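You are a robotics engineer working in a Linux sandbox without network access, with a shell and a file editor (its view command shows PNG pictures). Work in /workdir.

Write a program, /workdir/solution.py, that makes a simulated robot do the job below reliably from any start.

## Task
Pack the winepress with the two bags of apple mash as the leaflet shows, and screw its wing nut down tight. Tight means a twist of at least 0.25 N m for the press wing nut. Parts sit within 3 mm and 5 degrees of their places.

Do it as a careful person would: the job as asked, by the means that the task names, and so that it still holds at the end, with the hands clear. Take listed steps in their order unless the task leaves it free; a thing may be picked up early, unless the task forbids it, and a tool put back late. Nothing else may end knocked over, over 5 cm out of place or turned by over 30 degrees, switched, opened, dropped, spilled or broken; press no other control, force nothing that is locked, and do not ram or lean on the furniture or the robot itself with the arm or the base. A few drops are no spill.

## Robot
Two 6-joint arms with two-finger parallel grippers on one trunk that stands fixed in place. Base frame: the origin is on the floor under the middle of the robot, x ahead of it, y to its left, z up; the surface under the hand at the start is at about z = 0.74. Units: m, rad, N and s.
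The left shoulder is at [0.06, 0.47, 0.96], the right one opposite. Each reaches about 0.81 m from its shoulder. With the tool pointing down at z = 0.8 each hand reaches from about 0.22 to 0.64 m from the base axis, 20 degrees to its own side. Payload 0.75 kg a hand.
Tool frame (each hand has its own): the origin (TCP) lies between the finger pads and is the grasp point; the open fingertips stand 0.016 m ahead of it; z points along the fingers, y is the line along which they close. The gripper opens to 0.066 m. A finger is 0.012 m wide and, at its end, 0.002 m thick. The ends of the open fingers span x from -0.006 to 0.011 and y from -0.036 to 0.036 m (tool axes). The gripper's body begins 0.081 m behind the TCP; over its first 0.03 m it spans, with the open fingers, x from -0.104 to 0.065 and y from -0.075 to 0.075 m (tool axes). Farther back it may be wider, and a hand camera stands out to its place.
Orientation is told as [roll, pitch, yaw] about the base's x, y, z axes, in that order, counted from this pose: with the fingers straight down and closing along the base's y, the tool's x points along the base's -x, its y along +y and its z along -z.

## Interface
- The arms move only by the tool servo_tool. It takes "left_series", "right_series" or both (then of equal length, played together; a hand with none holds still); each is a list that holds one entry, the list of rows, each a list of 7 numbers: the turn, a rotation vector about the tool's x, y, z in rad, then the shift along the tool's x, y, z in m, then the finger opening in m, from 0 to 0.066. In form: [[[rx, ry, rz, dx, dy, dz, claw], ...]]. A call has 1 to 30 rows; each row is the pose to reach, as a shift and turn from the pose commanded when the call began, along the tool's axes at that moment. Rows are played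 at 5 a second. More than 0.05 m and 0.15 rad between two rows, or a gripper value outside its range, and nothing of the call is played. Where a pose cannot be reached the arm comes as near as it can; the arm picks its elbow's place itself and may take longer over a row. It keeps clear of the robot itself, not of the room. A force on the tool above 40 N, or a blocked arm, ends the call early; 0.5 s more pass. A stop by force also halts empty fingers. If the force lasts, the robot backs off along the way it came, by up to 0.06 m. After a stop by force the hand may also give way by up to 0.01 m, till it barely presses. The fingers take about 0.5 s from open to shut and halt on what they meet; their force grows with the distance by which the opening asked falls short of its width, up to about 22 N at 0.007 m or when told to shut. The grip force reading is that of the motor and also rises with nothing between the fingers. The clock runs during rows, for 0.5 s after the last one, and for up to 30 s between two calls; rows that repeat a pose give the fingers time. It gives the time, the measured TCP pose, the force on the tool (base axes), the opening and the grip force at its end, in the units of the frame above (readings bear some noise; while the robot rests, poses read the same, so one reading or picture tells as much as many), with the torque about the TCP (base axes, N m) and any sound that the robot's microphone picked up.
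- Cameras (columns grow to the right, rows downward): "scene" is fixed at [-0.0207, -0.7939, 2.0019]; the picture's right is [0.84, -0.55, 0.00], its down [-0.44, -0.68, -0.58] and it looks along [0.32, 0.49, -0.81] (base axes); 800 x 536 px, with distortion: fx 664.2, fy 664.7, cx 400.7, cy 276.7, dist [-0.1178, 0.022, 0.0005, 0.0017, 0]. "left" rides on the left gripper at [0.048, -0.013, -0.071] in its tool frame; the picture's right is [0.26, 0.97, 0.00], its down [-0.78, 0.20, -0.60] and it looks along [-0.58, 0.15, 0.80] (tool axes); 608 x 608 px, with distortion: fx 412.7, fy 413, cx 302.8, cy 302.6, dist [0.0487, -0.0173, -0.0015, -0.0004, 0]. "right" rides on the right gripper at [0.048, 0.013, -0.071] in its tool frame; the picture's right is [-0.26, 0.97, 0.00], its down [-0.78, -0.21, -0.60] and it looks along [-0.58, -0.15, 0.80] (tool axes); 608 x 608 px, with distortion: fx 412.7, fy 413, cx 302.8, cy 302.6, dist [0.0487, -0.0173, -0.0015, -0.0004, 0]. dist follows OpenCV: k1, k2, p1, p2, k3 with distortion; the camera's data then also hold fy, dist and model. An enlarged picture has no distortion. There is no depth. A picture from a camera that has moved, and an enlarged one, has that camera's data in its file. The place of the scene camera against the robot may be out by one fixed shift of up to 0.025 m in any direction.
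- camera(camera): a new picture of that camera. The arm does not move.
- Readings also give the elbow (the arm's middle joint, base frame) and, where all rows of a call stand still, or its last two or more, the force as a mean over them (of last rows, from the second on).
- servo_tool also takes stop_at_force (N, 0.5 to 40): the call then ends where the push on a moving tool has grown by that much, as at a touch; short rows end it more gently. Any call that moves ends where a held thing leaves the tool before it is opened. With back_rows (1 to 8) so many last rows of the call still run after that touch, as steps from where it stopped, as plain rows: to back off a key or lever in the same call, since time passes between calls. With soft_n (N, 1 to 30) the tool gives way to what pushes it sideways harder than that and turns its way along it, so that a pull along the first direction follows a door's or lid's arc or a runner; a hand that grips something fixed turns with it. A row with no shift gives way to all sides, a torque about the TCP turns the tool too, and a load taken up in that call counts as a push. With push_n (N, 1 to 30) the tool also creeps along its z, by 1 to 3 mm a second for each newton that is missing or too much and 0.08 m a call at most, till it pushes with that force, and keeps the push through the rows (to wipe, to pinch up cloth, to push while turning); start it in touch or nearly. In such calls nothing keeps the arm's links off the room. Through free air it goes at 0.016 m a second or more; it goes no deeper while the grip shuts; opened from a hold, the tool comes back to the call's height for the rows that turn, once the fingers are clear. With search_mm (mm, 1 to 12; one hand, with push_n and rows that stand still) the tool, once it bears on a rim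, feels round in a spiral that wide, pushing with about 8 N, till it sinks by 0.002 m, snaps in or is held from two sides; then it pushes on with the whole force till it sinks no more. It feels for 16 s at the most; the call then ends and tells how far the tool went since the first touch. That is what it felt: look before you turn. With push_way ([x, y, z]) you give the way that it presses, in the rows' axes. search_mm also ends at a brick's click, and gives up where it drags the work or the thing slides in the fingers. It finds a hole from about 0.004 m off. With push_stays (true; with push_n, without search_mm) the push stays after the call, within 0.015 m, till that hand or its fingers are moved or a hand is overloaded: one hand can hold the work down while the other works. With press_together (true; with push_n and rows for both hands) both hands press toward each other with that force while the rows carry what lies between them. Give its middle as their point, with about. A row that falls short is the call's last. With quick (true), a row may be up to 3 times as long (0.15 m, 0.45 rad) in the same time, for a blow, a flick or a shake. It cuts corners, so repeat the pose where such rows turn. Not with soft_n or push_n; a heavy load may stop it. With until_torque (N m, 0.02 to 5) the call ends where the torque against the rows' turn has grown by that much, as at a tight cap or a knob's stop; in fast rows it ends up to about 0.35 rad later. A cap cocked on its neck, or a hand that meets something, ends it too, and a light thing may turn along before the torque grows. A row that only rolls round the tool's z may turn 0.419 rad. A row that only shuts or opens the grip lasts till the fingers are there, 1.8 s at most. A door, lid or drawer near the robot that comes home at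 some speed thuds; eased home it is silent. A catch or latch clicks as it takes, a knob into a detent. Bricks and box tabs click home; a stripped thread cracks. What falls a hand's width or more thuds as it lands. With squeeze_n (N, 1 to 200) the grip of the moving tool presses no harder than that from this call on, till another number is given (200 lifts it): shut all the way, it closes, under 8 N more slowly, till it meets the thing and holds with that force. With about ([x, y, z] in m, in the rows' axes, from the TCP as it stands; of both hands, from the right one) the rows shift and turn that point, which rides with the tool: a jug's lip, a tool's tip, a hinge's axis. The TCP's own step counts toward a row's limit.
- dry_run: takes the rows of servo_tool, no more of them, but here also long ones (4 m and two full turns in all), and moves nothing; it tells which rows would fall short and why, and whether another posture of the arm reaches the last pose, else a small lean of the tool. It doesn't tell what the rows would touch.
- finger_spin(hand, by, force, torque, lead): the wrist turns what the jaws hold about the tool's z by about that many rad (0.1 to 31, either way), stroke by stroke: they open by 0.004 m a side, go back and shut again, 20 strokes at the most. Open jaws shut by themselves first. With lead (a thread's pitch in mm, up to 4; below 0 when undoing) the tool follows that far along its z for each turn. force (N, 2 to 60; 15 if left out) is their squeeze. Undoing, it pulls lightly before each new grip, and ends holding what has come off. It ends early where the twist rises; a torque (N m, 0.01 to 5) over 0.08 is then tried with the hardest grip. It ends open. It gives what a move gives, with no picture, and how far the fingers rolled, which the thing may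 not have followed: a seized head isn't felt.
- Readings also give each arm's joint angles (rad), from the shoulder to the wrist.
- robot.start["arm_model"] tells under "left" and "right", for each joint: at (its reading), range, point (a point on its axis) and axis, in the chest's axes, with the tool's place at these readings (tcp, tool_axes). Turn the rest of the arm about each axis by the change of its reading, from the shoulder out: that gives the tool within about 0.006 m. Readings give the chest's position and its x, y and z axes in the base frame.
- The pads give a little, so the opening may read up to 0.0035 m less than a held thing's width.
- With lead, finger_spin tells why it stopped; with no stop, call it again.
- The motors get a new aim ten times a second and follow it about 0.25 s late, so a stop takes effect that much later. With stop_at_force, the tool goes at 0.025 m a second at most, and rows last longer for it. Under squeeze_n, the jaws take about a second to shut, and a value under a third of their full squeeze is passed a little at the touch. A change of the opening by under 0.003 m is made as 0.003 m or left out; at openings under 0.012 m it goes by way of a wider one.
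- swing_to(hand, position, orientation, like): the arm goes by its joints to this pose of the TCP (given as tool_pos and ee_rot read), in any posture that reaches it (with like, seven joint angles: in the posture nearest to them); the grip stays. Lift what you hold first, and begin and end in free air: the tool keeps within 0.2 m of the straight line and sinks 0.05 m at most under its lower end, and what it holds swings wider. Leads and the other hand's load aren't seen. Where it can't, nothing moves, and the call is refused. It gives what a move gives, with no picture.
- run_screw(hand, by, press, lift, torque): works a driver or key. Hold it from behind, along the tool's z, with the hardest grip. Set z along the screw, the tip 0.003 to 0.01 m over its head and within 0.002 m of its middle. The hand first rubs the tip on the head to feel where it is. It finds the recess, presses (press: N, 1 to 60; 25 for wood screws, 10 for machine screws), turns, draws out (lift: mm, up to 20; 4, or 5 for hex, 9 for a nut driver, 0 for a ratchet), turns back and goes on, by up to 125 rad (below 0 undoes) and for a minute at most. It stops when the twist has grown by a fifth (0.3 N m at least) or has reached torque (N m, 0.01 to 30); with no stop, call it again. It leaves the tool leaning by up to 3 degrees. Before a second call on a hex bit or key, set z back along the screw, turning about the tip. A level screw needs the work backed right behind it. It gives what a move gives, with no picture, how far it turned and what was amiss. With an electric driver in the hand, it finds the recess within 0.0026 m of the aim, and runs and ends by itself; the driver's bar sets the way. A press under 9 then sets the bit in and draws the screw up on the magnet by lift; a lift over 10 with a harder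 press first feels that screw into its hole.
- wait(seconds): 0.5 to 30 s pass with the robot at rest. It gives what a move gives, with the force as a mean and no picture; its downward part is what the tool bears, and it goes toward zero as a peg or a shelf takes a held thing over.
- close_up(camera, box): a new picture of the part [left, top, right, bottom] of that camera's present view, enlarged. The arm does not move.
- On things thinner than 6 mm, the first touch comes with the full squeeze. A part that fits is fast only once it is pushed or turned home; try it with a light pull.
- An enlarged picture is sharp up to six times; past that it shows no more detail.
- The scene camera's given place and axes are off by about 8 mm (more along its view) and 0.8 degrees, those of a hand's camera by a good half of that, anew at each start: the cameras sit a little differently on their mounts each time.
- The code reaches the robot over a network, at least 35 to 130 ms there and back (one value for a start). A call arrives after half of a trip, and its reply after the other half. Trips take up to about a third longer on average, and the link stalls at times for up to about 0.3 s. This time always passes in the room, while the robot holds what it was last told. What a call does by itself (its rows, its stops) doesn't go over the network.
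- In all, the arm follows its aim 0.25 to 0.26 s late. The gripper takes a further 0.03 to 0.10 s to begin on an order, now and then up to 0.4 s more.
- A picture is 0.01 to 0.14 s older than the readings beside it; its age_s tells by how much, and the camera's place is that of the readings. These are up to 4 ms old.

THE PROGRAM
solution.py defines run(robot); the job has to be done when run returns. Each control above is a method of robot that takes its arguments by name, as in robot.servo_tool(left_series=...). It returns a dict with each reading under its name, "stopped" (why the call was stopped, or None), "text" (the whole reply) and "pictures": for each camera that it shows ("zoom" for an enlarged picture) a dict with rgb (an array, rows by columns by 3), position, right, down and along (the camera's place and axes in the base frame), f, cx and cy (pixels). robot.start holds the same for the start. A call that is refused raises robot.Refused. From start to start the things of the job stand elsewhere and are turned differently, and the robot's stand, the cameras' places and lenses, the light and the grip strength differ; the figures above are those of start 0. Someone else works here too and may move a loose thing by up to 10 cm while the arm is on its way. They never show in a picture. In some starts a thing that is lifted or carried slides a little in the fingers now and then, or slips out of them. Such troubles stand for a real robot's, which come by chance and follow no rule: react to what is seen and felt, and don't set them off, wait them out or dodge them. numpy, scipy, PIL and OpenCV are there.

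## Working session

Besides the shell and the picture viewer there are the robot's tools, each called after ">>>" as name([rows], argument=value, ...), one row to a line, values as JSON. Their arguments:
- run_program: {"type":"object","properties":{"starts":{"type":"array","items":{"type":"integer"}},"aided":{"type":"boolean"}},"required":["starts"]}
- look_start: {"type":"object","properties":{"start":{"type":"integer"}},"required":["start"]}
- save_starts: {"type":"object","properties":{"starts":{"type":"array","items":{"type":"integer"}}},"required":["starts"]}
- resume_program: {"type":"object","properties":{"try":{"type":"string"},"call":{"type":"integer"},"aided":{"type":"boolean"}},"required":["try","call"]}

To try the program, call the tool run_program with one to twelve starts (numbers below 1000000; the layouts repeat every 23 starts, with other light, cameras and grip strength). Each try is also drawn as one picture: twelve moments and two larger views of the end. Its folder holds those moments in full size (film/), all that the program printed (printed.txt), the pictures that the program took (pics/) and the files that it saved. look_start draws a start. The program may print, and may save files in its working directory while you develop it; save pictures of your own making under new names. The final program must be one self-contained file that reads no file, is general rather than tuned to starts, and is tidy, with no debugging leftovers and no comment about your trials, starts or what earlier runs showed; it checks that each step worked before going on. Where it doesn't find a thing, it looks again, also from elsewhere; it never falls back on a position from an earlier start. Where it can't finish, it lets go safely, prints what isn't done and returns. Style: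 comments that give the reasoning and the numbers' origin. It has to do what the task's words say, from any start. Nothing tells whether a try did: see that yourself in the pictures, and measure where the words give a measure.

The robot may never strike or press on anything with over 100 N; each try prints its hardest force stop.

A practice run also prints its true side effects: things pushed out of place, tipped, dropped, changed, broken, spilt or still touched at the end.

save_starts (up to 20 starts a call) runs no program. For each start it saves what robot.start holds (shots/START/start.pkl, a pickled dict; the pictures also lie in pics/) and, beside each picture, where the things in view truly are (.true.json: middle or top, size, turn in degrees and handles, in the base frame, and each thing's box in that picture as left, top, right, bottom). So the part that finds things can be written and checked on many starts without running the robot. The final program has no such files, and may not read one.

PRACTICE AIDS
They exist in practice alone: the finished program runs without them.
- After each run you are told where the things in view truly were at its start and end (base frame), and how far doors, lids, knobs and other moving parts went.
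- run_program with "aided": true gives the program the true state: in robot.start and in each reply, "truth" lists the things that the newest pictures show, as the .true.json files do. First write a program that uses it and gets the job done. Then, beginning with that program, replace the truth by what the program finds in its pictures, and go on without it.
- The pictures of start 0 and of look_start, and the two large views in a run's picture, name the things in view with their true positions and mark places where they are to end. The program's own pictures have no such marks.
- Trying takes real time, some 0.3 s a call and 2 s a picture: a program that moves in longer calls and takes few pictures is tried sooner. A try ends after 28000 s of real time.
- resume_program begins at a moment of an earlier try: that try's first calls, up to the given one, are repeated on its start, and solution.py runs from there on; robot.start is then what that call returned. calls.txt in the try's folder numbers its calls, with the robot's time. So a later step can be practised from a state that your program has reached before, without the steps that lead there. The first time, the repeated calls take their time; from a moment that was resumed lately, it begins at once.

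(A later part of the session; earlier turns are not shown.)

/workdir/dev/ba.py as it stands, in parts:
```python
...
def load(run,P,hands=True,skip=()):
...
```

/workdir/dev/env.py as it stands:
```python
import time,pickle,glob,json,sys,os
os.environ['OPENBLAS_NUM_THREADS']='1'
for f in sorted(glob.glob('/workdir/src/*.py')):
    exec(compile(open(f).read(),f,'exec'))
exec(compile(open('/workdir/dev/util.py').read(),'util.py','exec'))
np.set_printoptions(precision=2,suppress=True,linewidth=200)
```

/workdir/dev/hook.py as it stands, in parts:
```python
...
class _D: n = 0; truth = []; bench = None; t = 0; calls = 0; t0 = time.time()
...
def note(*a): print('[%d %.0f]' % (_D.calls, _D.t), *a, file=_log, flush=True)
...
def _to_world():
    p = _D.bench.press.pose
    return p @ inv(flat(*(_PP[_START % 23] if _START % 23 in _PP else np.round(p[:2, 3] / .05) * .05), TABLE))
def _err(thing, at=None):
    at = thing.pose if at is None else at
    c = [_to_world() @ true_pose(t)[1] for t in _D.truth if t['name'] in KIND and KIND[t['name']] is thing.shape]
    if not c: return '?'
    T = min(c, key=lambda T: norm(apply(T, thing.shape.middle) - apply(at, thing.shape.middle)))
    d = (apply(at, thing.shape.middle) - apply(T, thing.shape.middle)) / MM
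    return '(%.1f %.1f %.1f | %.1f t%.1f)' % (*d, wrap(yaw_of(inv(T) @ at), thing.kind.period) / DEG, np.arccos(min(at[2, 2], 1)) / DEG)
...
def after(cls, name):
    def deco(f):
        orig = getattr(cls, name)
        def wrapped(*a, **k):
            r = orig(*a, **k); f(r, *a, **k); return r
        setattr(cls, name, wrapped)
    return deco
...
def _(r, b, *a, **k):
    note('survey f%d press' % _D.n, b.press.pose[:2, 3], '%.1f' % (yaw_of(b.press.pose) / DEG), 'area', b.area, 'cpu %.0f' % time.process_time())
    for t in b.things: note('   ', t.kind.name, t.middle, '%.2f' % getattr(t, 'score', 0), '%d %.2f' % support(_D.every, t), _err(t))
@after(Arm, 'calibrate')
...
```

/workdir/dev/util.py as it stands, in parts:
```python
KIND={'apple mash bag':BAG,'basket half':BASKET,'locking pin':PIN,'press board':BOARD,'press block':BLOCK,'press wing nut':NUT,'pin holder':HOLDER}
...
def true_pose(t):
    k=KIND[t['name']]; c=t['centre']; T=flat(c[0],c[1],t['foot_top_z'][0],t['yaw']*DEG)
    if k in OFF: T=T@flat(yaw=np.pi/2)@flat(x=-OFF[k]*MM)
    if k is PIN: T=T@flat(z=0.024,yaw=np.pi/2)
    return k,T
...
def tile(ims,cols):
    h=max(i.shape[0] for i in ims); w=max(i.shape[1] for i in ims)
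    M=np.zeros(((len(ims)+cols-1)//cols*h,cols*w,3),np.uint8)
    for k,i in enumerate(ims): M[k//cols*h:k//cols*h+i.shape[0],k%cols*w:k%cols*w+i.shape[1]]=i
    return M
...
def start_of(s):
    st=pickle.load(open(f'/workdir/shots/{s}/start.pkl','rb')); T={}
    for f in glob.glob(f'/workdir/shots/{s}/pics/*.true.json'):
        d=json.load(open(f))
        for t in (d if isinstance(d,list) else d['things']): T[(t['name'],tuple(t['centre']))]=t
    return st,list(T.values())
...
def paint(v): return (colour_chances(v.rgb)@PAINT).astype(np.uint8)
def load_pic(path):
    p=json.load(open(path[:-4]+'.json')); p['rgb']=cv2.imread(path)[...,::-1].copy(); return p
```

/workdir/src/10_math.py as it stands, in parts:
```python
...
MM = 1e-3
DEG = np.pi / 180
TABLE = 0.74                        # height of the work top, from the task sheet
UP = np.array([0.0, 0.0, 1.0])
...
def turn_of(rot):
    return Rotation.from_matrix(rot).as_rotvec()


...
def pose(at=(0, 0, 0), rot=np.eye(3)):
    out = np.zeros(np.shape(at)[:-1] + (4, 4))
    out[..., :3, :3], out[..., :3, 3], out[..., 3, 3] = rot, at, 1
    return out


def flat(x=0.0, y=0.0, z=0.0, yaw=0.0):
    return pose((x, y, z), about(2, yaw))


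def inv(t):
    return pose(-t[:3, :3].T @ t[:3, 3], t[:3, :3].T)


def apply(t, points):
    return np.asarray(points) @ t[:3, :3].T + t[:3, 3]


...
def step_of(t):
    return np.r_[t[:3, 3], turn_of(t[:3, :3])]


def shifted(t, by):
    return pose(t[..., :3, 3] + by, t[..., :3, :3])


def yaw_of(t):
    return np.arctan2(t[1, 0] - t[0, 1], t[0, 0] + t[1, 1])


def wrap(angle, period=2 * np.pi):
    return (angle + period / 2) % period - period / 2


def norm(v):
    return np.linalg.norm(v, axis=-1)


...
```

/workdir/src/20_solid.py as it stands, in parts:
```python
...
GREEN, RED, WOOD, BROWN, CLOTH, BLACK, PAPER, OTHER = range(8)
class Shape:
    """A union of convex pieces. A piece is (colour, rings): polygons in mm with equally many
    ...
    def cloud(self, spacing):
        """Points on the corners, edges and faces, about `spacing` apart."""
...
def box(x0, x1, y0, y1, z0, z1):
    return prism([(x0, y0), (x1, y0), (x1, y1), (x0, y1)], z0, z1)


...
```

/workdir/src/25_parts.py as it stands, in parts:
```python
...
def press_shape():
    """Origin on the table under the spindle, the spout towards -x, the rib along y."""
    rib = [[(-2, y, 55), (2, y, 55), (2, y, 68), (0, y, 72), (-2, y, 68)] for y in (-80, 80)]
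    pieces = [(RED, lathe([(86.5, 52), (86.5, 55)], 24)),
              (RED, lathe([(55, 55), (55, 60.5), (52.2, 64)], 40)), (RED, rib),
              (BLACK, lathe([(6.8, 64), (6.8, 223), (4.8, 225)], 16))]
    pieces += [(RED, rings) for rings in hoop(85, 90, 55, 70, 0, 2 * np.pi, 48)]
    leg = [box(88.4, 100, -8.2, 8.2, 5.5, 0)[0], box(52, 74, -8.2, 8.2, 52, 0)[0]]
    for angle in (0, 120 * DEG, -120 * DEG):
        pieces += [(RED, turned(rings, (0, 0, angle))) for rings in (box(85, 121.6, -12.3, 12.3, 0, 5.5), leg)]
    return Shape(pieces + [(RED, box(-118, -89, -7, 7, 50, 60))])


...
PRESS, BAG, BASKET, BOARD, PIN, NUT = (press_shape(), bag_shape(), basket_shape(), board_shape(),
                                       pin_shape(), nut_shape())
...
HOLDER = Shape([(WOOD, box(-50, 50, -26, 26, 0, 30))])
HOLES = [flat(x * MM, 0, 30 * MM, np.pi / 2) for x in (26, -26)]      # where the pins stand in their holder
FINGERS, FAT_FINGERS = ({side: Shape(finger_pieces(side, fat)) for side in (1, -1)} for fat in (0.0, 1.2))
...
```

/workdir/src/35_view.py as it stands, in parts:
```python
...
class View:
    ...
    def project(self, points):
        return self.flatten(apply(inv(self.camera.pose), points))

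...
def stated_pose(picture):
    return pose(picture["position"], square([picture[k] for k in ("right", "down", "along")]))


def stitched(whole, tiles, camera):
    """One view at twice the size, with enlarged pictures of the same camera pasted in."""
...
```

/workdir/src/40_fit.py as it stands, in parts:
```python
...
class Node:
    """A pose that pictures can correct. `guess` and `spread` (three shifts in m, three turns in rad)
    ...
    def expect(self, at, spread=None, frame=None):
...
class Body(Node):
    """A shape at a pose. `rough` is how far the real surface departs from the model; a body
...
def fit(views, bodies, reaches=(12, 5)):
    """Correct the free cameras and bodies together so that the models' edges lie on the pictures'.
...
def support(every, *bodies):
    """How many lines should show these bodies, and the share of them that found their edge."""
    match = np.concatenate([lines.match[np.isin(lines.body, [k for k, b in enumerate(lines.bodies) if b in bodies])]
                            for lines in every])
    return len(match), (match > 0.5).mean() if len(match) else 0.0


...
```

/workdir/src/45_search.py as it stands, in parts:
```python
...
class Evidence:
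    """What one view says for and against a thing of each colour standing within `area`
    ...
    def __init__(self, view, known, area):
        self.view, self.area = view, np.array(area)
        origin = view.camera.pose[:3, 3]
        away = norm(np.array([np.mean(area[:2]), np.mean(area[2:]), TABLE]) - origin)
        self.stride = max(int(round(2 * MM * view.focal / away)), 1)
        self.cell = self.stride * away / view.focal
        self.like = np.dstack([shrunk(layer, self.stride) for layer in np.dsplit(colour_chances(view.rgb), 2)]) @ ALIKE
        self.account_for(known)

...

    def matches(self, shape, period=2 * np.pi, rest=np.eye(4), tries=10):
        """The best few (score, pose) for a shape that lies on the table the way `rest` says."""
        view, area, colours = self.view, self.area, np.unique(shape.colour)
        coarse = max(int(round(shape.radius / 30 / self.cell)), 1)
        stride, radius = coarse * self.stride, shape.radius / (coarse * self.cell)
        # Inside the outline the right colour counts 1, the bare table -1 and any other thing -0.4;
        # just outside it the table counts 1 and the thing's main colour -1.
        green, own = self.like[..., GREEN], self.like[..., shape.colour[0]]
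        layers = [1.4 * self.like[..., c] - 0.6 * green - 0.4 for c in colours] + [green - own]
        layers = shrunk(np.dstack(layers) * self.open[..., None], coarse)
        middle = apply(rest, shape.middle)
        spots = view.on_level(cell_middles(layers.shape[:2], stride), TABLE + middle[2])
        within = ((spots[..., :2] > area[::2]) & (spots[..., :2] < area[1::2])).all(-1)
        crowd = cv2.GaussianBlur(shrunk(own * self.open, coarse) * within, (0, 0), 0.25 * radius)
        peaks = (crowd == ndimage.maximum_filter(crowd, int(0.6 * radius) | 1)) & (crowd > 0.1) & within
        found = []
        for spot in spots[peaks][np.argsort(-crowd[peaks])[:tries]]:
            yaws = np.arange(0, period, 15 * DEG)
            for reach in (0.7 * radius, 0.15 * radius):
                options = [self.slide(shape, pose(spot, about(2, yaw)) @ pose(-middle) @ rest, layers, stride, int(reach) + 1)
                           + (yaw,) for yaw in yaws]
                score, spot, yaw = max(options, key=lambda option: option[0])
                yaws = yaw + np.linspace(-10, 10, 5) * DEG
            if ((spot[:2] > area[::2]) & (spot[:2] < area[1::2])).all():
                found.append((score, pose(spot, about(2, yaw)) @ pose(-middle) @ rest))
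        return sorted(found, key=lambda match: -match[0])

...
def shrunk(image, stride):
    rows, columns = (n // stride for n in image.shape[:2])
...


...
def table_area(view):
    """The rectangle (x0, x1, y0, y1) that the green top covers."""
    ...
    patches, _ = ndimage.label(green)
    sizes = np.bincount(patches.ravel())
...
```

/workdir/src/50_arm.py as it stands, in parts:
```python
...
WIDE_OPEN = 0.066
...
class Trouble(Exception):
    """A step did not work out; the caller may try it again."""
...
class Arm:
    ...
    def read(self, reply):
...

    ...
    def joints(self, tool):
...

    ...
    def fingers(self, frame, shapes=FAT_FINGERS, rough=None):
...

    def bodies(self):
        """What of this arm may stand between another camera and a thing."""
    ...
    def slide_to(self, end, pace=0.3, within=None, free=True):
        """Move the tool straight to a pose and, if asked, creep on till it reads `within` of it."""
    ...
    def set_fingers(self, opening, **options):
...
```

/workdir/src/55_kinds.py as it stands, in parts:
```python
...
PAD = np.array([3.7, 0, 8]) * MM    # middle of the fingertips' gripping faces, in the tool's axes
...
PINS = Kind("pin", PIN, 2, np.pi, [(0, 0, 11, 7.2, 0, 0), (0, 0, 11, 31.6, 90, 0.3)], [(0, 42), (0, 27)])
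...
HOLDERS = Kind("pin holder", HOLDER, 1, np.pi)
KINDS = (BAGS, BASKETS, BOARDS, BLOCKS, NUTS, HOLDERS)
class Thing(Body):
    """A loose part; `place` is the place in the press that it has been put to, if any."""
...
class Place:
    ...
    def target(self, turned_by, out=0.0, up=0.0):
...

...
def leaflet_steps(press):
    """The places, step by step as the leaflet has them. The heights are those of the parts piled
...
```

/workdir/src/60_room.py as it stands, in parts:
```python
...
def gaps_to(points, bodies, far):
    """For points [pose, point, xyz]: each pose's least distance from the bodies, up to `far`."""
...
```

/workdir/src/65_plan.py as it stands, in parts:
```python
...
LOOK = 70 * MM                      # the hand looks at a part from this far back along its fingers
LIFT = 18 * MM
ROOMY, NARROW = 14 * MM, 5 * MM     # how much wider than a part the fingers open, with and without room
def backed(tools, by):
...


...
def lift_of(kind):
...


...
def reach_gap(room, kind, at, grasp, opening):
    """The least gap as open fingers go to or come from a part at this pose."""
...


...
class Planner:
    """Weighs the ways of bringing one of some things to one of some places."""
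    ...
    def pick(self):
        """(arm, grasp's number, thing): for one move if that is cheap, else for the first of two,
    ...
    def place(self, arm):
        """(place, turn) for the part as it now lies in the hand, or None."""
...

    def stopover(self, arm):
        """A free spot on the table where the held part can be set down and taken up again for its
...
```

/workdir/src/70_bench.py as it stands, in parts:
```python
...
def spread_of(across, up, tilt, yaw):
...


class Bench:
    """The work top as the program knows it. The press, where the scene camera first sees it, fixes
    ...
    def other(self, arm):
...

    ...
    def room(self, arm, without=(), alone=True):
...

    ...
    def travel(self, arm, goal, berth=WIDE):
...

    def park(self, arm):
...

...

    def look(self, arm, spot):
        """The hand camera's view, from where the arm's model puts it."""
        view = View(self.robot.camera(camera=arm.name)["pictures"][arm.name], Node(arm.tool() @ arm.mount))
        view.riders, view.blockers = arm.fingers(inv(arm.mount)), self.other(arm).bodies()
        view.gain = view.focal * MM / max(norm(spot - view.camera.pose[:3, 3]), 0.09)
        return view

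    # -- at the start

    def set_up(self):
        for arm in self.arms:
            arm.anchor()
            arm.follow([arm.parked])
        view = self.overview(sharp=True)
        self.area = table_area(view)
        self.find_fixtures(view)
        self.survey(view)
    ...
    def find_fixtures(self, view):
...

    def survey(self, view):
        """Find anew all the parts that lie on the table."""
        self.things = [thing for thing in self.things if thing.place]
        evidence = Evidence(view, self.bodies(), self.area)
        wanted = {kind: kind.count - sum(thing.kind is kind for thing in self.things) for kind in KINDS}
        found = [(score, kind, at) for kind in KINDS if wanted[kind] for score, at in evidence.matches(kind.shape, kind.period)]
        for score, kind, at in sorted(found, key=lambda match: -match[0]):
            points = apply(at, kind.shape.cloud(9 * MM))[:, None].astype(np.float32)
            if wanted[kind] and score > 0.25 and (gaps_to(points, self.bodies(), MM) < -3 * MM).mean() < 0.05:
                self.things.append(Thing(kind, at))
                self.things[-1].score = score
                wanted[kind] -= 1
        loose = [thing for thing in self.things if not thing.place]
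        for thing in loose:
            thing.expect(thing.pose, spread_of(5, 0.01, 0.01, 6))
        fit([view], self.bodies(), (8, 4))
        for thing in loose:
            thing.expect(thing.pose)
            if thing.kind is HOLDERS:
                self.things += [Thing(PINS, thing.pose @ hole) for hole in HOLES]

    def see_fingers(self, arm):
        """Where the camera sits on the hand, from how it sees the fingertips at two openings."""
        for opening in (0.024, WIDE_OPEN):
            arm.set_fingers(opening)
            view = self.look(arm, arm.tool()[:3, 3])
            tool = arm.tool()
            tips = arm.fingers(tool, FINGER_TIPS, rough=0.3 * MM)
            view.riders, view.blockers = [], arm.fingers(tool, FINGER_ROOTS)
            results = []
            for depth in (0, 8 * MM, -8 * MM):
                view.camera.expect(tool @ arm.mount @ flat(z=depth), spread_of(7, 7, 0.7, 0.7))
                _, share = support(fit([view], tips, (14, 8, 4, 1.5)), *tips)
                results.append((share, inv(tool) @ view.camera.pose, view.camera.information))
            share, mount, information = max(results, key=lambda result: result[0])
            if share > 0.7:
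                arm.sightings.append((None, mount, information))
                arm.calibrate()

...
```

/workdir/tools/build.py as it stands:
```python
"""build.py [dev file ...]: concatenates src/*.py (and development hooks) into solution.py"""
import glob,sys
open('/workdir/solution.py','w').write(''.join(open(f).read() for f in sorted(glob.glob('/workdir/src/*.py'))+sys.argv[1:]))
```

```bash
cd /workdir && cat > dev/survey_test.py <<'EOF'
exec(open('/workdir/dev/env.py').read())
PP=pickle.load(open('dev/presses.pkl','rb'))
class R: pass
def setup(d):
    s=int(d.rstrip('/').split('start')[-1]); st,T=start_of(s%23)
    fs=sorted(glob.glob(d+'/pics/*.png')); z=[i for i,f in enumerate(fs) if 'zoom' in f][0]
    P=[load_pic(f) for f in fs[z-1:z+4]]
    r=R(); r.start=st; b=Bench(r); b.scene=Node(stated_pose(P[0]))
    for a in b.arms: a.q=a.parked*(1.18/1.7 if '011_' in d else 1,1,1,1,1,1)
    v=stitched(P[0],P[1:],b.scene); v.blockers=[x for a in b.arms for x in a.bodies()]; v.gain=v.focal*MM/(b.scene.pose[2,3]-TABLE)*.8
    return s,b,v,[true_pose(t) for t in T if t['name'] in KIND]
if __name__=='__main__':
  for d in sys.argv[1:]:
    s,b,v,T=setup(d); t0=time.time()
    b.area=table_area(v); b.find_fixtures(v); b.survey(v)
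    W=b.press.pose@inv(flat(*PP[s%23],TABLE)); out=[]
    for k,P in T:
        P=W@P; c=[t for t in b.things if t.shape is k]; m=apply(P,k.middle)
        t=min(c,key=lambda t:norm(t.middle-m)) if c else None
        if t is None or norm(t.middle-m)>.012 or abs(wrap(yaw_of(inv(P)@t.pose),t.kind.period))>.15:
            kind=[x for x in KINDS+(PINS,) if x.shape is k][0]
            out.append('MISS %s at %s'%(kind.name,m))
            if k is not PIN: out.append(str([(round(sc,2),apply(at,k.middle).round(2).tolist()[:2]) for sc,at in Evidence(v,b.fixtures,b.area).matches(k,kind.period)[:4]]))
    print(d,'%.0fs'%(time.time()-t0),'press yaw %.1f'%(yaw_of(b.press.pose)/DEG),'leaf',b.fixtures[1].pose[:2,3],round(yaw_of(b.fixtures[1].pose)/DEG),'min score %.2f'%min(t.score for t in b.things if hasattr(t,'score')),out)
EOF
python3 dev/survey_test.py runs/012_start2 runs/011_*
```

```text
runs/012_start2 7s press yaw -0.5 leaf [ 0.72 -0.01] -5 min score 0.65 ['MISS basket half at [ 0.59 -0.15  0.79]', '[(0.65, [0.5, 0.12]), (0.24, [0.31, -0.2]), (0.23, [0.47, -0.44]), (0.23, [0.47, -0.44])]']
runs/011_start0 5s press yaw -0.0 leaf [ 0.71 -0.01] 0 min score 0.52 []
runs/011_start12 6s press yaw -0.2 leaf [ 0.73 -0.2 ] 10 min score 0.32 ['MISS basket half at [ 0.58 -0.2   0.79]', '[(0.61, [0.66, 0.09]), (0.32, [0.98, -0.46]), (0.29, [0.52, -0.33]), (0.22, [0.45, 0.03])]']
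runs/011_start15 7s press yaw -0.8 leaf [ 0.68 -0.08] 10 min score 0.40 ['MISS bag at [0.43 0.1  0.77]', '[(0.63, [0.3, -0.17]), (0.41, [0.45, 0.13]), (0.26, [0.36, -0.49]), (0.22, [0.49, -0.57])]']
runs/011_start18 7s press yaw 0.2 leaf [ 0.68 -0.04] -5 min score 0.58 ['MISS basket half at [ 0.58 -0.23  0.79]', '[(0.58, [0.56, 0.05]), (0.23, [0.25, 0.62]), (0.22, [0.45, 0.61]), (0.22, [0.57, -0.41])]']
runs/011_start2 9s press yaw -0.4 leaf [ 0.72 -0.01] -5 min score 0.26 ['MISS pin at [ 0.35 -0.21  0.77]', 'MISS board at [0.34 0.37 0.76]', '[(0.79, [0.55, 0.37]), (0.44, [0.54, 0.16]), (0.44, [0.54, 0.16]), (0.36, [0.63, -0.39])]', 'MISS basket half at [ 0.59 -0.15  0.79]', '[(0.66, [0.5, 0.12]), (0.26, [0.93, -0.74]), (0.23, [0.47, -0.44]), (0.23, [0.47, -0.44])]', 'MISS pin at [ 0.32 -0.25  0.77]', 'MISS block at [ 0.31 -0.38  0.75]', '[(0.84, [0.62, -0.4]), (0.82, [0.45, -0.4]), (0.81, [0.51, -0.49]), (0.45, [0.51, 0.07])]', 'MISS pin holder at [ 0.33 -0.23  0.76]', '[(0.5, [0.54, 0.37]), (0.49, [0.53, 0.16]), (0.46, [0.31, -0.09]), (0.41, [0.33, -0.22])]']
runs/011_start3 7s press yaw 0.2 leaf [ 0.75 -0.18] 5 min score 0.37 ['MISS pin at [ 0.41 -0.33  0.77]', 'MISS block at [ 0.33 -0.39  0.75]', '[(0.69, [0.68, -0.41]), (0.61, [0.53, -0.55]), (0.48, [0.66, -0.2]), (0.48, [0.41, 0.06])]', 'MISS pin at [ 0.42 -0.38  0.77]', 'MISS board at [0.4  0.06 0.75]', '[(0.7, [0.48, 0.23]), (0.62, [0.4, 0.06]), (0.37, [0.77, 0.23]), (0.37, [0.77, 0.23])]', 'MISS block at [ 0.44 -0.49  0.75]', '[(0.69, [0.68, -0.41]), (0.61, [0.53, -0.55]), (0.48, [0.66, -0.2]), (0.48, [0.41, 0.06])]', 'MISS pin holder at [ 0.41 -0.36  0.76]', '[(0.64, [0.4, 0.06]), (0.61, [0.42, -0.35]), (0.56, [0.76, 0.23]), (0.51, [0.48, 0.23])]']
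runs/011_start5 5s press yaw 0.5 leaf [0.69 0.06] 5 min score 0.47 []
runs/011_start7 6s press yaw -0.1 leaf [ 0.7  -0.15] -5 min score 0.52 ['MISS pin at [ 0.32 -0.28  0.77]', 'MISS pin at [ 0.3  -0.32  0.77]', 'MISS pin holder at [ 0.31 -0.3   0.75]', '[(0.52, [0.42, 0.32]), (0.5, [0.35, 0.16]), (0.46, [0.32, -0.3]), (0.41, [0.41, 0.05])]']
```

```bash
cd /workdir && cat > /tmp/b.py <<'EOF'
exec(open('/workdir/dev/survey_test.py').read().split("if __name__")[0])
ims=[]
for d in ['runs/012_start2','runs/011_start12','runs/011_start18']:
    s,b,v,T=setup(d); b.area=table_area(v); b.find_fixtures(v)
    e=Evidence(v,b.fixtures,b.area); c=v.project(apply(b.press.pose,(0.08,-0.05,0))).astype(int); sl=np.s_[c[1]-180:c[1]+150,c[0]-220:c[0]+220]
    op=cv2.resize(e.open,tuple(v.size),interpolation=cv2.INTER_NEAREST)
    ims+=[v.rgb[...,::-1].astype(np.uint8)[sl],paint(v)[sl],np.dstack([(op*255).astype(np.uint8)]*3)[sl]]
cv2.imwrite('v/a.png',tile(ims,3))
EOF
python3 /tmp/b.py
```

```text
(no output)
```

View /workdir/v/a.png

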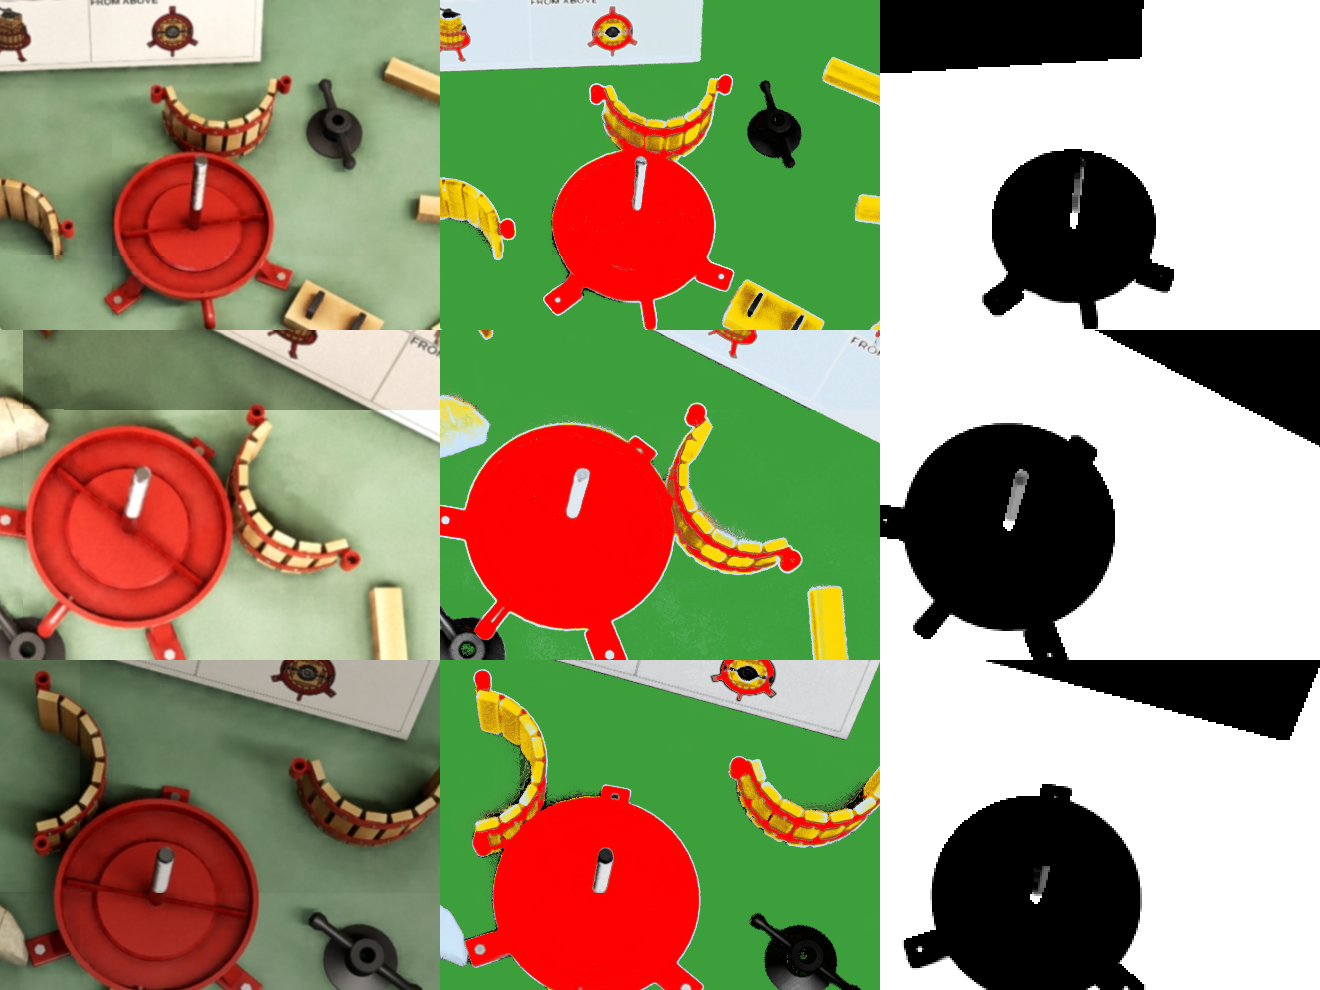

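```bash
cd /workdir && cat >> dev/util.py <<'EOF'
def sub(path, old, new, count=1):
    path=path if path[0]=='/' else glob.glob('/workdir/src/'+path+'*')[0]
    s=open(path).read(); assert old in s,(path,old); open(path,'w').write(s.replace(old,new,count))
EOF
cat > tools/ed.py <<'EOF'
import glob
def _p(path): return path if '/' in path else glob.glob('/workdir/src/'+path+'*')[0]
def sub(path, old, new, count=1):
    s=open(_p(path)).read(); assert old in s,(path,old); open(_p(path),'w').write(s.replace(old,new,count))
def cut(path, start, end, new):
    s=open(_p(path)).read(); i=s.index(start); j=s.index(end,i+1) if end else len(s); open(_p(path),'w').write(s[:i]+new+s[j:])
EOF
sed -i '/^def sub(path/,$d' dev/util.py
python3 - <<'EOF'
import sys; sys.path.insert(0,'/workdir/tools')
from ed import *
sub('45','tries=10','tries=20')
sub('45','''shrunk(own * self.open, coarse) * within''','''shrunk(self.like[..., colours].max(-1) * self.open, coarse) * within''')
sub('45','''self.view, self.area = view, np.array(area)''','''self.view, self.area = view, area + np.array([0.02, -0.05, 0.05, -0.05])''')
sub('25','''    return Shape(pieces + [(RED, box(-118, -89, -7, 7, 50, 60))])''','''    return Shape(pieces + [(RED, box(-108, -89, -6, 6, 47, 59)), (RED, box(-119, -107, -6, 6, 38, 52))])''')
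sub('25','''HOLES = [''','''FULL_HOLDER = Shape([(WOOD, box(-50, 50, -26, 26, 0, 30))] + [(BLACK, box(x - 3.6, x + 3.6, -15.8, 15.8, 30, 50)) for x in (26, -26)])
HOLES = [''')
EOF
cat > /tmp/b.py <<'EOF'
exec(open('/workdir/dev/survey_test.py').read().split("if __name__")[0])
for d in sys.argv[1:]:
    s,b,v,T=setup(d); b.area=table_area(v); b.find_fixtures(v); W=b.press.pose@inv(flat(*PP[s%23],TABLE))
    e=Evidence(v,b.fixtures,b.area); rows=[]
    for kind in KINDS:
        shape=FULL_HOLDER if kind is HOLDERS else kind.shape; seen=[]; R_=[];W_=[]
        for sc,at in e.matches(shape,kind.period):
            if sc<.25 or any(norm(at[:3,3]-x[:3,3])<.01 for x in seen): continue
            seen.append(at); body=Body(shape,at,spread_of(5,.01,.01,6),kind.rough)
            n,sh=support(fit([v],[body]+[Body(f.shape,f.pose) for f in b.fixtures],(8,4)),body)
            ok=any(k is kind.shape and norm(apply(W@P,k.middle)-apply(body.pose,k.middle))<.012 and abs(wrap(yaw_of(inv(W@P)@body.pose),kind.period))<.15 for k,P in T)
            (R_ if ok else W_).append('%.2f/%.2f'%(sc,sh))
        rows.append('%s %d/%d %s | %s'%(kind.name[:5],len(R_),kind.count,' '.join(R_),' '.join(W_[:3])))
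    print(d); print('   '+'\n   '.join(rows))
EOF
(python3 /tmp/b.py runs/012_start2 runs/011_start{0,12,15} >/tmp/o1.txt & python3 /tmp/b.py runs/011_start{18,3,5,7} > /tmp/o2.txt; wait; cat /tmp/o1.txt /tmp/o2.txt)
```

```text
runs/012_start2
   bag 2/2 0.73/1.00 0.69/1.00 | 0.36/0.12 0.29/0.36 0.28/0.27
   baske 2/2 0.65/0.84 0.53/0.87 | 
   board 2/2 0.80/0.95 0.80/0.91 | 0.44/0.49 0.36/0.19 0.35/0.23
   block 4/4 0.85/1.00 0.83/1.00 0.82/0.87 0.80/0.94 | 0.50/0.71 0.43/0.52 0.43/0.52
   wing  1/1 0.81/0.91 | 
   pin h 1/1 0.75/0.96 | 0.45/0.27 0.45/0.33 0.43/0.33
runs/011_start0
   bag 2/2 0.70/1.00 0.58/0.97 | 0.30/0.33 0.29/0.12 0.29/0.51
   baske 2/2 0.54/0.90 0.52/0.93 | 
   board 2/2 0.79/0.97 0.56/0.93 | 0.42/0.26 0.36/0.13 0.35/0.17
   block 4/4 0.73/1.00 0.73/0.98 0.73/0.81 0.69/1.00 | 0.52/0.73 0.50/0.57 0.43/0.38
   wing  1/1 0.84/0.87 | 
   pin h 1/1 0.64/0.89 | 0.41/0.22 0.40/0.22 0.34/0.20
runs/011_start12
   bag 2/2 0.65/1.00 0.57/1.00 | 0.36/0.50 0.32/0.58 0.32/0.54
   baske 2/2 0.61/0.80 0.54/0.75 | 0.29/0.06
   board 2/2 0.81/0.94 0.80/0.91 | 0.49/0.30 0.29/0.16 0.28/0.20
   block 4/4 0.82/0.94 0.77/0.97 0.75/0.98 0.73/0.97 | 0.45/0.42 0.38/0.26 0.37/0.35
   wing  1/1 0.64/0.90 | 
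   pin h 1/1 0.66/0.72 | 0.48/0.34 0.44/0.23 0.44/0.26
runs/011_start15
   bag 1/2 0.63/0.95 | 0.41/0.65 0.26/0.37
   baske 2/2 0.51/0.94 0.40/0.96 | 0.28/0.18
   board 2/2 0.77/0.98 0.48/0.75 | 0.47/0.16 0.43/0.18 0.39/0.21
   block 4/4 0.79/1.00 0.75/1.00 0.72/1.00 0.70/0.98 | 0.49/0.67 0.43/0.62 0.38/0.71
   wing  1/1 0.76/0.90 | 0.28/0.45
   pin h 1/1 0.54/0.93 | 0.35/0.27 0.35/0.23 0.35/0.36
runs/011_start18
   bag 2/2 0.82/0.98 0.75/1.00 | 0.40/0.52 0.39/0.55 0.36/0.44
   baske 2/2 0.60/0.77 0.58/0.82 | 
   board 2/2 0.79/0.98 0.76/0.95 | 0.30/0.19 0.29/0.42 0.27/0.35
   block 4/4 0.80/0.98 0.68/0.98 0.64/1.00 0.63/1.00 | 0.46/0.46 0.43/0.63 0.41/0.53
   wing  1/1 0.79/0.88 | 
   pin h 1/1 0.72/0.93 | 0.49/0.27 0.46/0.22 0.31/0.12
runs/011_start3
   bag 2/2 0.74/1.00 0.63/1.00 | 0.42/0.87 0.38/0.55 0.37/0.40
   baske 2/2 0.75/0.88 0.63/0.83 | 
   board 2/2 0.70/0.90 0.62/0.81 | 0.37/0.26 0.33/0.19
   block 4/4 0.69/1.00 0.61/0.98 0.54/0.98 0.52/0.96 | 0.48/0.55 0.48/0.53 0.44/0.48
   wing  1/1 0.66/0.83 | 
   pin h 1/1 0.63/0.97 | 0.54/0.30 0.48/0.35 0.43/0.21
runs/011_start5
   bag 2/2 0.65/1.00 0.65/0.86 | 0.39/0.73 0.37/0.43 0.32/0.58
   baske 2/2 0.48/0.92 0.47/0.86 | 
   board 2/2 0.75/0.94 0.73/0.99 | 0.51/0.46 0.48/0.48 0.27/0.41
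   block 4/4 0.69/0.98 0.68/1.00 0.67/1.00 0.58/0.95 | 0.45/0.54 0.41/0.47 0.39/0.40
   wing  1/1 0.82/0.91 | 
   pin h 1/1 0.54/0.97 | 0.46/0.31 0.43/0.28 0.42/0.31
runs/011_start7
   bag 2/2 0.70/1.00 0.68/1.00 | 0.31/0.24 0.30/0.25 0.29/0.39
   baske 2/2 0.65/0.89 0.58/0.85 | 0.25/0.14
   board 2/2 0.82/0.93 0.78/0.90 | 0.31/0.32 0.31/0.29 0.26/0.20
   block 4/4 0.78/0.95 0.75/0.95 0.67/0.97 0.64/0.98 | 0.53/0.79 0.41/0.49 0.40/0.50
   wing  1/1 0.73/0.88 | 
   pin h 1/1 0.46/0.90 | 0.44/0.27 0.43/0.23 0.35/0.27
```

```bash
cd /workdir && python3 - <<'EOF'
import sys; sys.path.insert(0,'/workdir/tools')
from ed import *
cut('70','    def survey(self','    def see_fingers','''    def missing(self, kind):
        return kind.count - sum(thing.kind is kind for thing in self.things)

    def search(self, view):
        """Add the missing parts that this view shows. The surest go first, and what they account
        for is no longer mistaken for a piece of their neighbours in the second round."""
        for least in (0.45, 0.3):
            evidence, found = Evidence(view, self.bodies(), self.area), []
            hiders = [Body(body.shape, body.pose) for body in self.bodies()]
            for kind in filter(self.missing, KINDS):
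                shape = FULL_HOLDER if kind is HOLDERS else kind.shape
                for score, at in evidence.matches(shape, kind.period)[:kind.count + 3]:
                    body = Body(shape, at, spread_of(5, 0.01, 0.01, 6), kind.rough)
                    count, share = support(fit([view], [body] + hiders, (8, 4)), body)
                    found += [(score * share, kind, body.pose)] if share > 0.7 and count > 12 else []
            for merit, kind, at in sorted(found, key=lambda match: -match[0] * match[1].shape.radius ** 0.5):
                points = apply(at, kind.shape.cloud(9 * MM))[:, None].astype(np.float32)
                if merit > least and self.missing(kind) and (gaps_to(points, self.bodies(), MM) < -3 * MM).mean() < 0.05:
                    self.things.append(Thing(kind, at))
                    self.things += [Thing(PINS, at @ hole) for hole in HOLES if kind is HOLDERS]

    def survey(self, view):
        self.things = [thing for thing in self.things if thing.place]
        self.search(view)

''')
sub('./dev/survey_test.py',",'min score %.2f'%min(t.score for t in b.things if hasattr(t,'score'))","")
sub('./dev/hook.py',"'%.2f' % getattr(t, 'score', 0), '%d %.2f' % support(_D.every, t), ","")
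EOF
(python3 dev/survey_test.py runs/012_start2 runs/011_start{0,12,15} >/tmp/o1.txt & python3 dev/survey_test.py runs/011_start{18,3,5,7} > /tmp/o2.txt; wait; cat /tmp/o1.txt /tmp/o2.txt)
```

```text
runs/012_start2 7s press yaw -0.5 leaf [ 0.72 -0.01] -5 []
runs/011_start0 7s press yaw 0.0 leaf [ 0.71 -0.01] 0 []
runs/011_start12 6s press yaw -0.3 leaf [ 0.73 -0.2 ] 10 []
runs/011_start15 10s press yaw -0.9 leaf [ 0.68 -0.08] 10 ['MISS bag at [0.43 0.1  0.77]', '[(0.63, [0.3, -0.17]), (0.41, [0.45, 0.13]), (0.26, [0.36, -0.49]), (0.22, [0.49, -0.57])]']
runs/011_start18 9s press yaw 0.2 leaf [ 0.68 -0.04] -5 ['MISS basket half at [ 0.58 -0.23  0.79]', '[(0.6, [0.58, -0.23]), (0.58, [0.56, 0.05]), (0.58, [0.56, 0.05]), (0.22, [0.57, -0.41])]']
runs/011_start3 6s press yaw 0.2 leaf [ 0.76 -0.18] 5 []
runs/011_start5 10s press yaw 0.5 leaf [0.69 0.06] 5 []
runs/011_start7 7s press yaw -0.1 leaf [ 0.7  -0.15] -5 []
```

```bash
cd /workdir && python3 - <<'EOF'
import sys; sys.path.insert(0,'/workdir/tools')
from ed import *
sub('70','(gaps_to(points, self.bodies(), MM) < -3 * MM).mean() < 0.05','(gaps_to(points, self.bodies(), MM) < 0).mean() < 0.1')
sub('70','''    # -- at the start
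''','''    def locate(self, thing, views, across=6):
        """Fit a part that lies on the table, and its neighbours, to the hand's views. The arm's own
        error is taken up by the parts, so that they are right as seen from this hand."""
        near = [t for t in self.things if not t.place and norm(t.middle - thing.middle) < 0.16]
        for t in near:
            t.expect(t.pose, spread_of(across, 2, 0.5, across))
        every = fit(views, self.bodies(), (2 * across, across, 2))
        for t in near:
            count, share = support(every, t)
            t.expect(t.pose if count > 25 and share > 0.55 else t.guess)
        count, share = support(every, thing)
        if count < 25 or share < 0.55:
            raise Trouble(f"the {thing.kind.name} is not where it was")

    def view_of_press(self, arm):
        """The hand's view, its camera corrected against the press and the parts in it."""
        arm.fix = np.eye(4)
        view = self.look(arm, arm.tool()[:3, 3])
        view.camera.expect(view.camera.pose, spread_of(1.2, 1.2, 0.25, 0.25))
        seated = [t for t in self.things if t.place and t is not arm.load]
        held = [Body(arm.load.shape, inv(arm.mount) @ arm.grip)] if arm.load else []
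        view.riders += held
        view.blockers += [Body(t.shape, t.pose) for t in self.things if not t.place and t is not arm.load]
        fit([view], self.fixtures + seated, (5, 2))
        view.riders = arm.fingers(inv(arm.mount))
        arm.fix = view.camera.pose @ inv(view.camera.guess)
        view.camera.expect(view.camera.pose)
        return view

    def see_load(self, arm, view, guesses, slack):
        """Find how the held part lies in the hand. The pads fix it across the closing line; it may
        have slid by `slack` mm along them and pivoted by as many degrees."""
        tool, results = arm.tool(), []
        spread = np.array([slack * MM, 0.5 * MM, slack * MM, DEG, slack * DEG, 2 * DEG])
        hiders = [Body(body.shape, body.pose) for body in self.bodies([arm.load])]
        for grip in guesses:
            body = Body(arm.load.shape, tool @ grip, rough=arm.load.rough)
            body.expect(body.pose, spread, tool @ pose(PAD))
            results.append((support(fit([view], [body] + hiders, (3 * slack, slack + 1, 1.5)), body)[1], body.pose))
        share, at = max(results, key=lambda result: result[0])
        if share > 0.5:
            arm.grip = inv(tool) @ at
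        arm.load.expect(tool @ arm.grip)
        return share > 0.5

    # -- at the start
''')
EOF
cat > src/80_job.py <<'EOF'


# ---------------------------------------------------------------- the job

class Packer:
    """Brings the parts to their places, one at a time."""

    def __init__(self, bench):
        self.bench = bench

    def take(self, arm, thing, k):
        bench, kind = self.bench, thing.kind
        grasp, width = kind.grasps[k], kind.widths[k]
        roomy = reach_gap(bench.room(arm, [thing]), kind, thing.pose, grasp, width + ROOMY) > 4 * MM
        arm.opening = min(width + (ROOMY if roomy else NARROW + 2 * MM), WIDE_OPEN)
        bench.travel(arm, arm.joints(backed(thing.pose @ grasp, LOOK)))
        views = []
        for ahead, across in ((32 * MM, 7), (0, 3)):
            views.append(bench.look(arm, thing.middle))
            bench.locate(thing, views, across)
            arm.slide_to(backed(thing.pose @ grasp, ahead), within=1.2 * MM)
        bench.locate(thing, views + [bench.look(arm, thing.middle)], 2)
        if norm(step_of(inv(thing.pose @ grasp) @ arm.tool())[:3]) > 1.5 * MM:
            arm.slide_to(thing.pose @ grasp, within=1.2 * MM)
        arm.set_fingers(0)
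        if not -8 * MM < arm.width - width < 3 * MM:
            raise Trouble(f"the fingers closed to {arm.width / MM:.0f} mm on the {kind.name}")
        lay = inv(arm.tool()) @ thing.pose
        arm.load, arm.grip, thing.place = thing, lay, None
        arm.slide_to(shifted(arm.tool(arm.goal), lift_of(kind) * UP), 0.2)
        if not bench.see_load(arm, bench.look(arm, thing.middle), [lay, inv(grasp)], 2):
            raise Trouble(f"the {kind.name} does not lie in the hand as it should")

    def guide(self, arm, target, within, looks):
        """Bring the held part to a pose, correcting by what the hand's camera sees there."""
        for _ in range(looks):
            arm.slide_to(target @ inv(arm.grip), 0.2, within=max(0.7 * within, 0.7 * MM))
            self.bench.see_load(arm, self.bench.view_of_press(arm), [arm.grip], 1)
            if offset(arm.load, target) < within:
                return

    def let_go(self, arm, spare):
        thing, arm.load = arm.load, None
        thing.expect(arm.tool() @ arm.grip)
        arm.set_fingers(arm.width + 2 * MM + spare)
        return thing

    def put(self, arm, place, turned_by):
        bench, kind = self.bench, place.kind
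        bench.travel(arm, arm.joints(place.target(turned_by, *kind.way[0]) @ inv(arm.grip)))
        bench.see_load(arm, bench.view_of_press(arm), [arm.grip], 3)
        for out, up in kind.way[:-1]:
            self.guide(arm, place.target(turned_by, out, up), 2 * MM, 2)
        self.guide(arm, place.target(turned_by, *kind.way[-1]), MM, 4)
        arm.slide_to(place.target(turned_by, 0, -0.5 * MM) @ inv(arm.grip), 0.15, free=False)
        bench.see_load(arm, bench.view_of_press(arm), [arm.grip], 1)
        thing = self.let_go(arm, NARROW)
        thing.place = place
        views = []
        for back in (30 * MM, 40 * MM):
            arm.slide_to(backed(arm.tool(arm.goal), back), 0.25)
            thing.place = None
            views.append(bench.view_of_press(arm))
            thing.place = place
        for view in views:
            view.blockers = bench.other(arm).bodies()
        thing.expect(thing.pose, spread_of(2, 1.5, 1.5, 2))
        fit(views, bench.bodies(), (5, 2))
        thing.expect(thing.pose)

    def set_down(self, arm, at):
        bench = self.bench
        bench.travel(arm, arm.joints(shifted(at, LIFT * UP) @ inv(arm.grip)))
        bench.see_load(arm, bench.look(arm, at[:3, 3]), [arm.grip], 3)
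        arm.slide_to(shifted(at, 3 * MM * UP) @ inv(arm.grip), 0.2, within=2 * MM)
        arm.slide_to(shifted(at, -2 * MM * UP) @ inv(arm.grip), 0.15, free=False)
        thing = self.let_go(arm, ROOMY - 2 * MM)
        thing.expect(flat(*thing.pose[:2, 3], TABLE, yaw_of(thing.pose)))
        arm.slide_to(backed(arm.tool(arm.goal), LOOK))
        bench.locate(thing, [bench.look(arm, thing.middle)], 4)

    def bring_one(self, places):
        bench, kind = self.bench, places[0].kind
        planner = Planner(bench, [t for t in bench.things if t.kind is kind and (not t.place or t.place in places)], places)
        arm, k, thing = planner.pick()
        bench.park(bench.other(arm))
        self.take(arm, thing, k)
        offer = planner.place(arm)
        if offer:
            self.put(arm, *offer)
        else:
            self.set_down(arm, planner.stopover(arm))

    def pack(self):
        bench = self.bench
        for places in leaflet_steps(bench.press.pose):
            for _ in range(6):
                open_places = [p for p in places if not any(t.place is p for t in bench.things)]
                if not open_places:
                    break
                self.bring_one(open_places)


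def offset(thing, target):
    """The farthest that any corner of a part is from where the target pose would have it."""
    return norm(apply(thing.pose, thing.shape.corners) - apply(target, thing.shape.corners)).max()
EOF
cat >> dev/hook.py <<'EOF'
def _sup(*b): return '%d %.2f' % support(_D.every, *b)
def _dev(at, target, shape):
    d = inv(target) @ at
    return '<%.1f %.1f %.1f | %.1f %.1f %.1f>' % (*((apply(d, shape.middle) - shape.middle) / MM), *(turn_of(d[:3, :3]) / DEG))
def _true_dev(thing, target):
    c = [_to_world() @ true_pose(t)[1] for t in _D.truth if t['name'] in KIND and KIND[t['name']] is thing.shape]
    if not c: return '?'
    T = min(c, key=lambda T: norm(apply(T, thing.shape.middle) - apply(target, thing.shape.middle)))
    if thing.kind.period < 4 and abs(wrap(yaw_of(inv(target) @ T))) > 1.6: T = T @ flat(yaw=np.pi)
    return _dev(T, target, thing.shape)
_locate = Bench.locate
def _l(b, thing, views, *a):
    try: _locate(b, thing, views, *a)
    finally: note('  locate f%d' % _D.n, thing.kind.name, _sup(thing), 'err', _err(thing))
Bench.locate = _l
@after(Bench, 'view_of_press')
def _(r, b, arm):
    m = _D.every[0].match; t = arm.tool()[:3, 3]
    _D.fixnote = 'f%d %d %.2f fix %s %.2f' % (_D.n, len(m), (m > .5).mean() if len(m) else 0, ((t - apply(inv(arm.fix), t)) / MM).round(1), norm(turn_of(arm.fix[:3, :3])) / DEG)
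@after(Bench, 'see_load')
def _(r, b, arm, view, guesses, slack):
    note('  load f%d' % _D.n, _sup(_D.every[0].bodies[0]), 'slid', _dev(arm.grip, guesses[0], arm.load.shape), 'err', _err(arm.load), getattr(_D, 'fixnote', ''), 'w %.1f' % (arm.width / MM), 'F', arm.force); _D.fixnote = ''
@after(Packer, 'guide')
def _(r, p, arm, target, *a): note(' guided', _dev(arm.load.pose, target, arm.load.shape), 'true', _true_dev(arm.load, target))
@after(Packer, 'put')
def _(r, p, arm, place, turned_by):
    t = [t for t in p.bench.things if t.place is place][0]; T = place.target(turned_by)
    note('PUT f%d' % _D.n, t.kind.name, _sup(t), _dev(t.pose, T, t.shape), 'TRUE', _true_dev(t, T), 'real %.0f cpu %.0f' % (time.time() - _D.t0, time.process_time()))
@after(Planner, 'pick')
def _(r, p):
    g = p.kind.grasps[r[1]]
    note('PICK', p.kind.name, r[0].name, r[2].middle, 'site', (apply(g, PAD) / MM).round(), 'lean %.0f' % (np.arccos(-g[2, 2]) / DEG), 'ROLL' if abs(g[2, 1]) > .01 else '')
EOF
cat > dev/exp_run.py <<'EOF'
def run(robot):
    b = Bench(robot)
    try:
        b.set_up()
        Packer(b).pack()
    except Exception: note(traceback.format_exc())
    note('done real %.0f cpu %.0f' % (time.time() - _D.t0, time.process_time()))
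EOF
python3 tools/build.py dev/hook.py dev/exp_run.py
```

```text
(no output)
```

>>> run_program(starts=[2], aided=true)

```text
start 2: the program ran to its end; ended at 509 s after 382 calls; force stops 0; side effects: none; picture: runs/013_start2/film.png
truly, at the start (base frame, m): apple mash bag middle [0.369, 0.16, 0.774], turned 29.0 degrees; basket half middle [0.498, 0.112, 0.785], turned -101.0 degrees; locking pin middle [0.343, -0.222, 0.768], turned -129.0 degrees; press board middle [0.326, 0.361, 0.755], turned 140.0 degrees; press block middle [0.509, -0.498, 0.751], turned 20.0 degrees; press block middle [0.444, -0.412, 0.751], turned -107.0 degrees; apple mash bag middle [0.296, -0.098, 0.774], turned 75.0 degrees; basket half middle [0.585, -0.157, 0.785], turned 86.0 degrees; locking pin middle [0.31, -0.262, 0.768], turned -129.0 degrees; press board middle [0.538, 0.361, 0.755], turned 130.0 degrees; press block middle [0.309, -0.393, 0.751], turned -65.0 degrees; press block middle [0.621, -0.412, 0.751], turned 55.0 degrees; press wing nut middle [0.573, -0.297, 0.757], turned -176.0 degrees; pin holder middle [0.327, -0.242, 0.755], turned -129.0 degrees
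truly, at the end (base frame, m): apple mash bag middle [0.421, -0.101, 0.838], turned 91.0 degrees; basket half middle [0.486, -0.098, 0.841], turned -90.0 degrees; locking pin middle [0.451, -0.174, 0.884], turned -89.0 degrees; press board middle [0.326, 0.361, 0.755], turned 140.0 degrees; press block middle [0.509, -0.498, 0.751], turned 20.0 degrees; press block middle [0.444, -0.412, 0.751], turned -107.0 degrees; apple mash bag middle [0.48, -0.1, 0.838], turned -89.0 degrees; basket half middle [0.416, -0.099, 0.841], turned 90.0 degrees; locking pin middle [0.451, -0.023, 0.884], turned -88.0 degrees; press board middle [0.57, 0.354, 0.755], turned 139.0 degrees; press block middle [0.309, -0.393, 0.751], turned -65.0 degrees; press block middle [0.621, -0.412, 0.751], turned 55.0 degrees; press wing nut middle [0.573, -0.297, 0.757], turned -176.0 degrees; pin holder middle [0.328, -0.241, 0.755], turned -129.0 degrees
```

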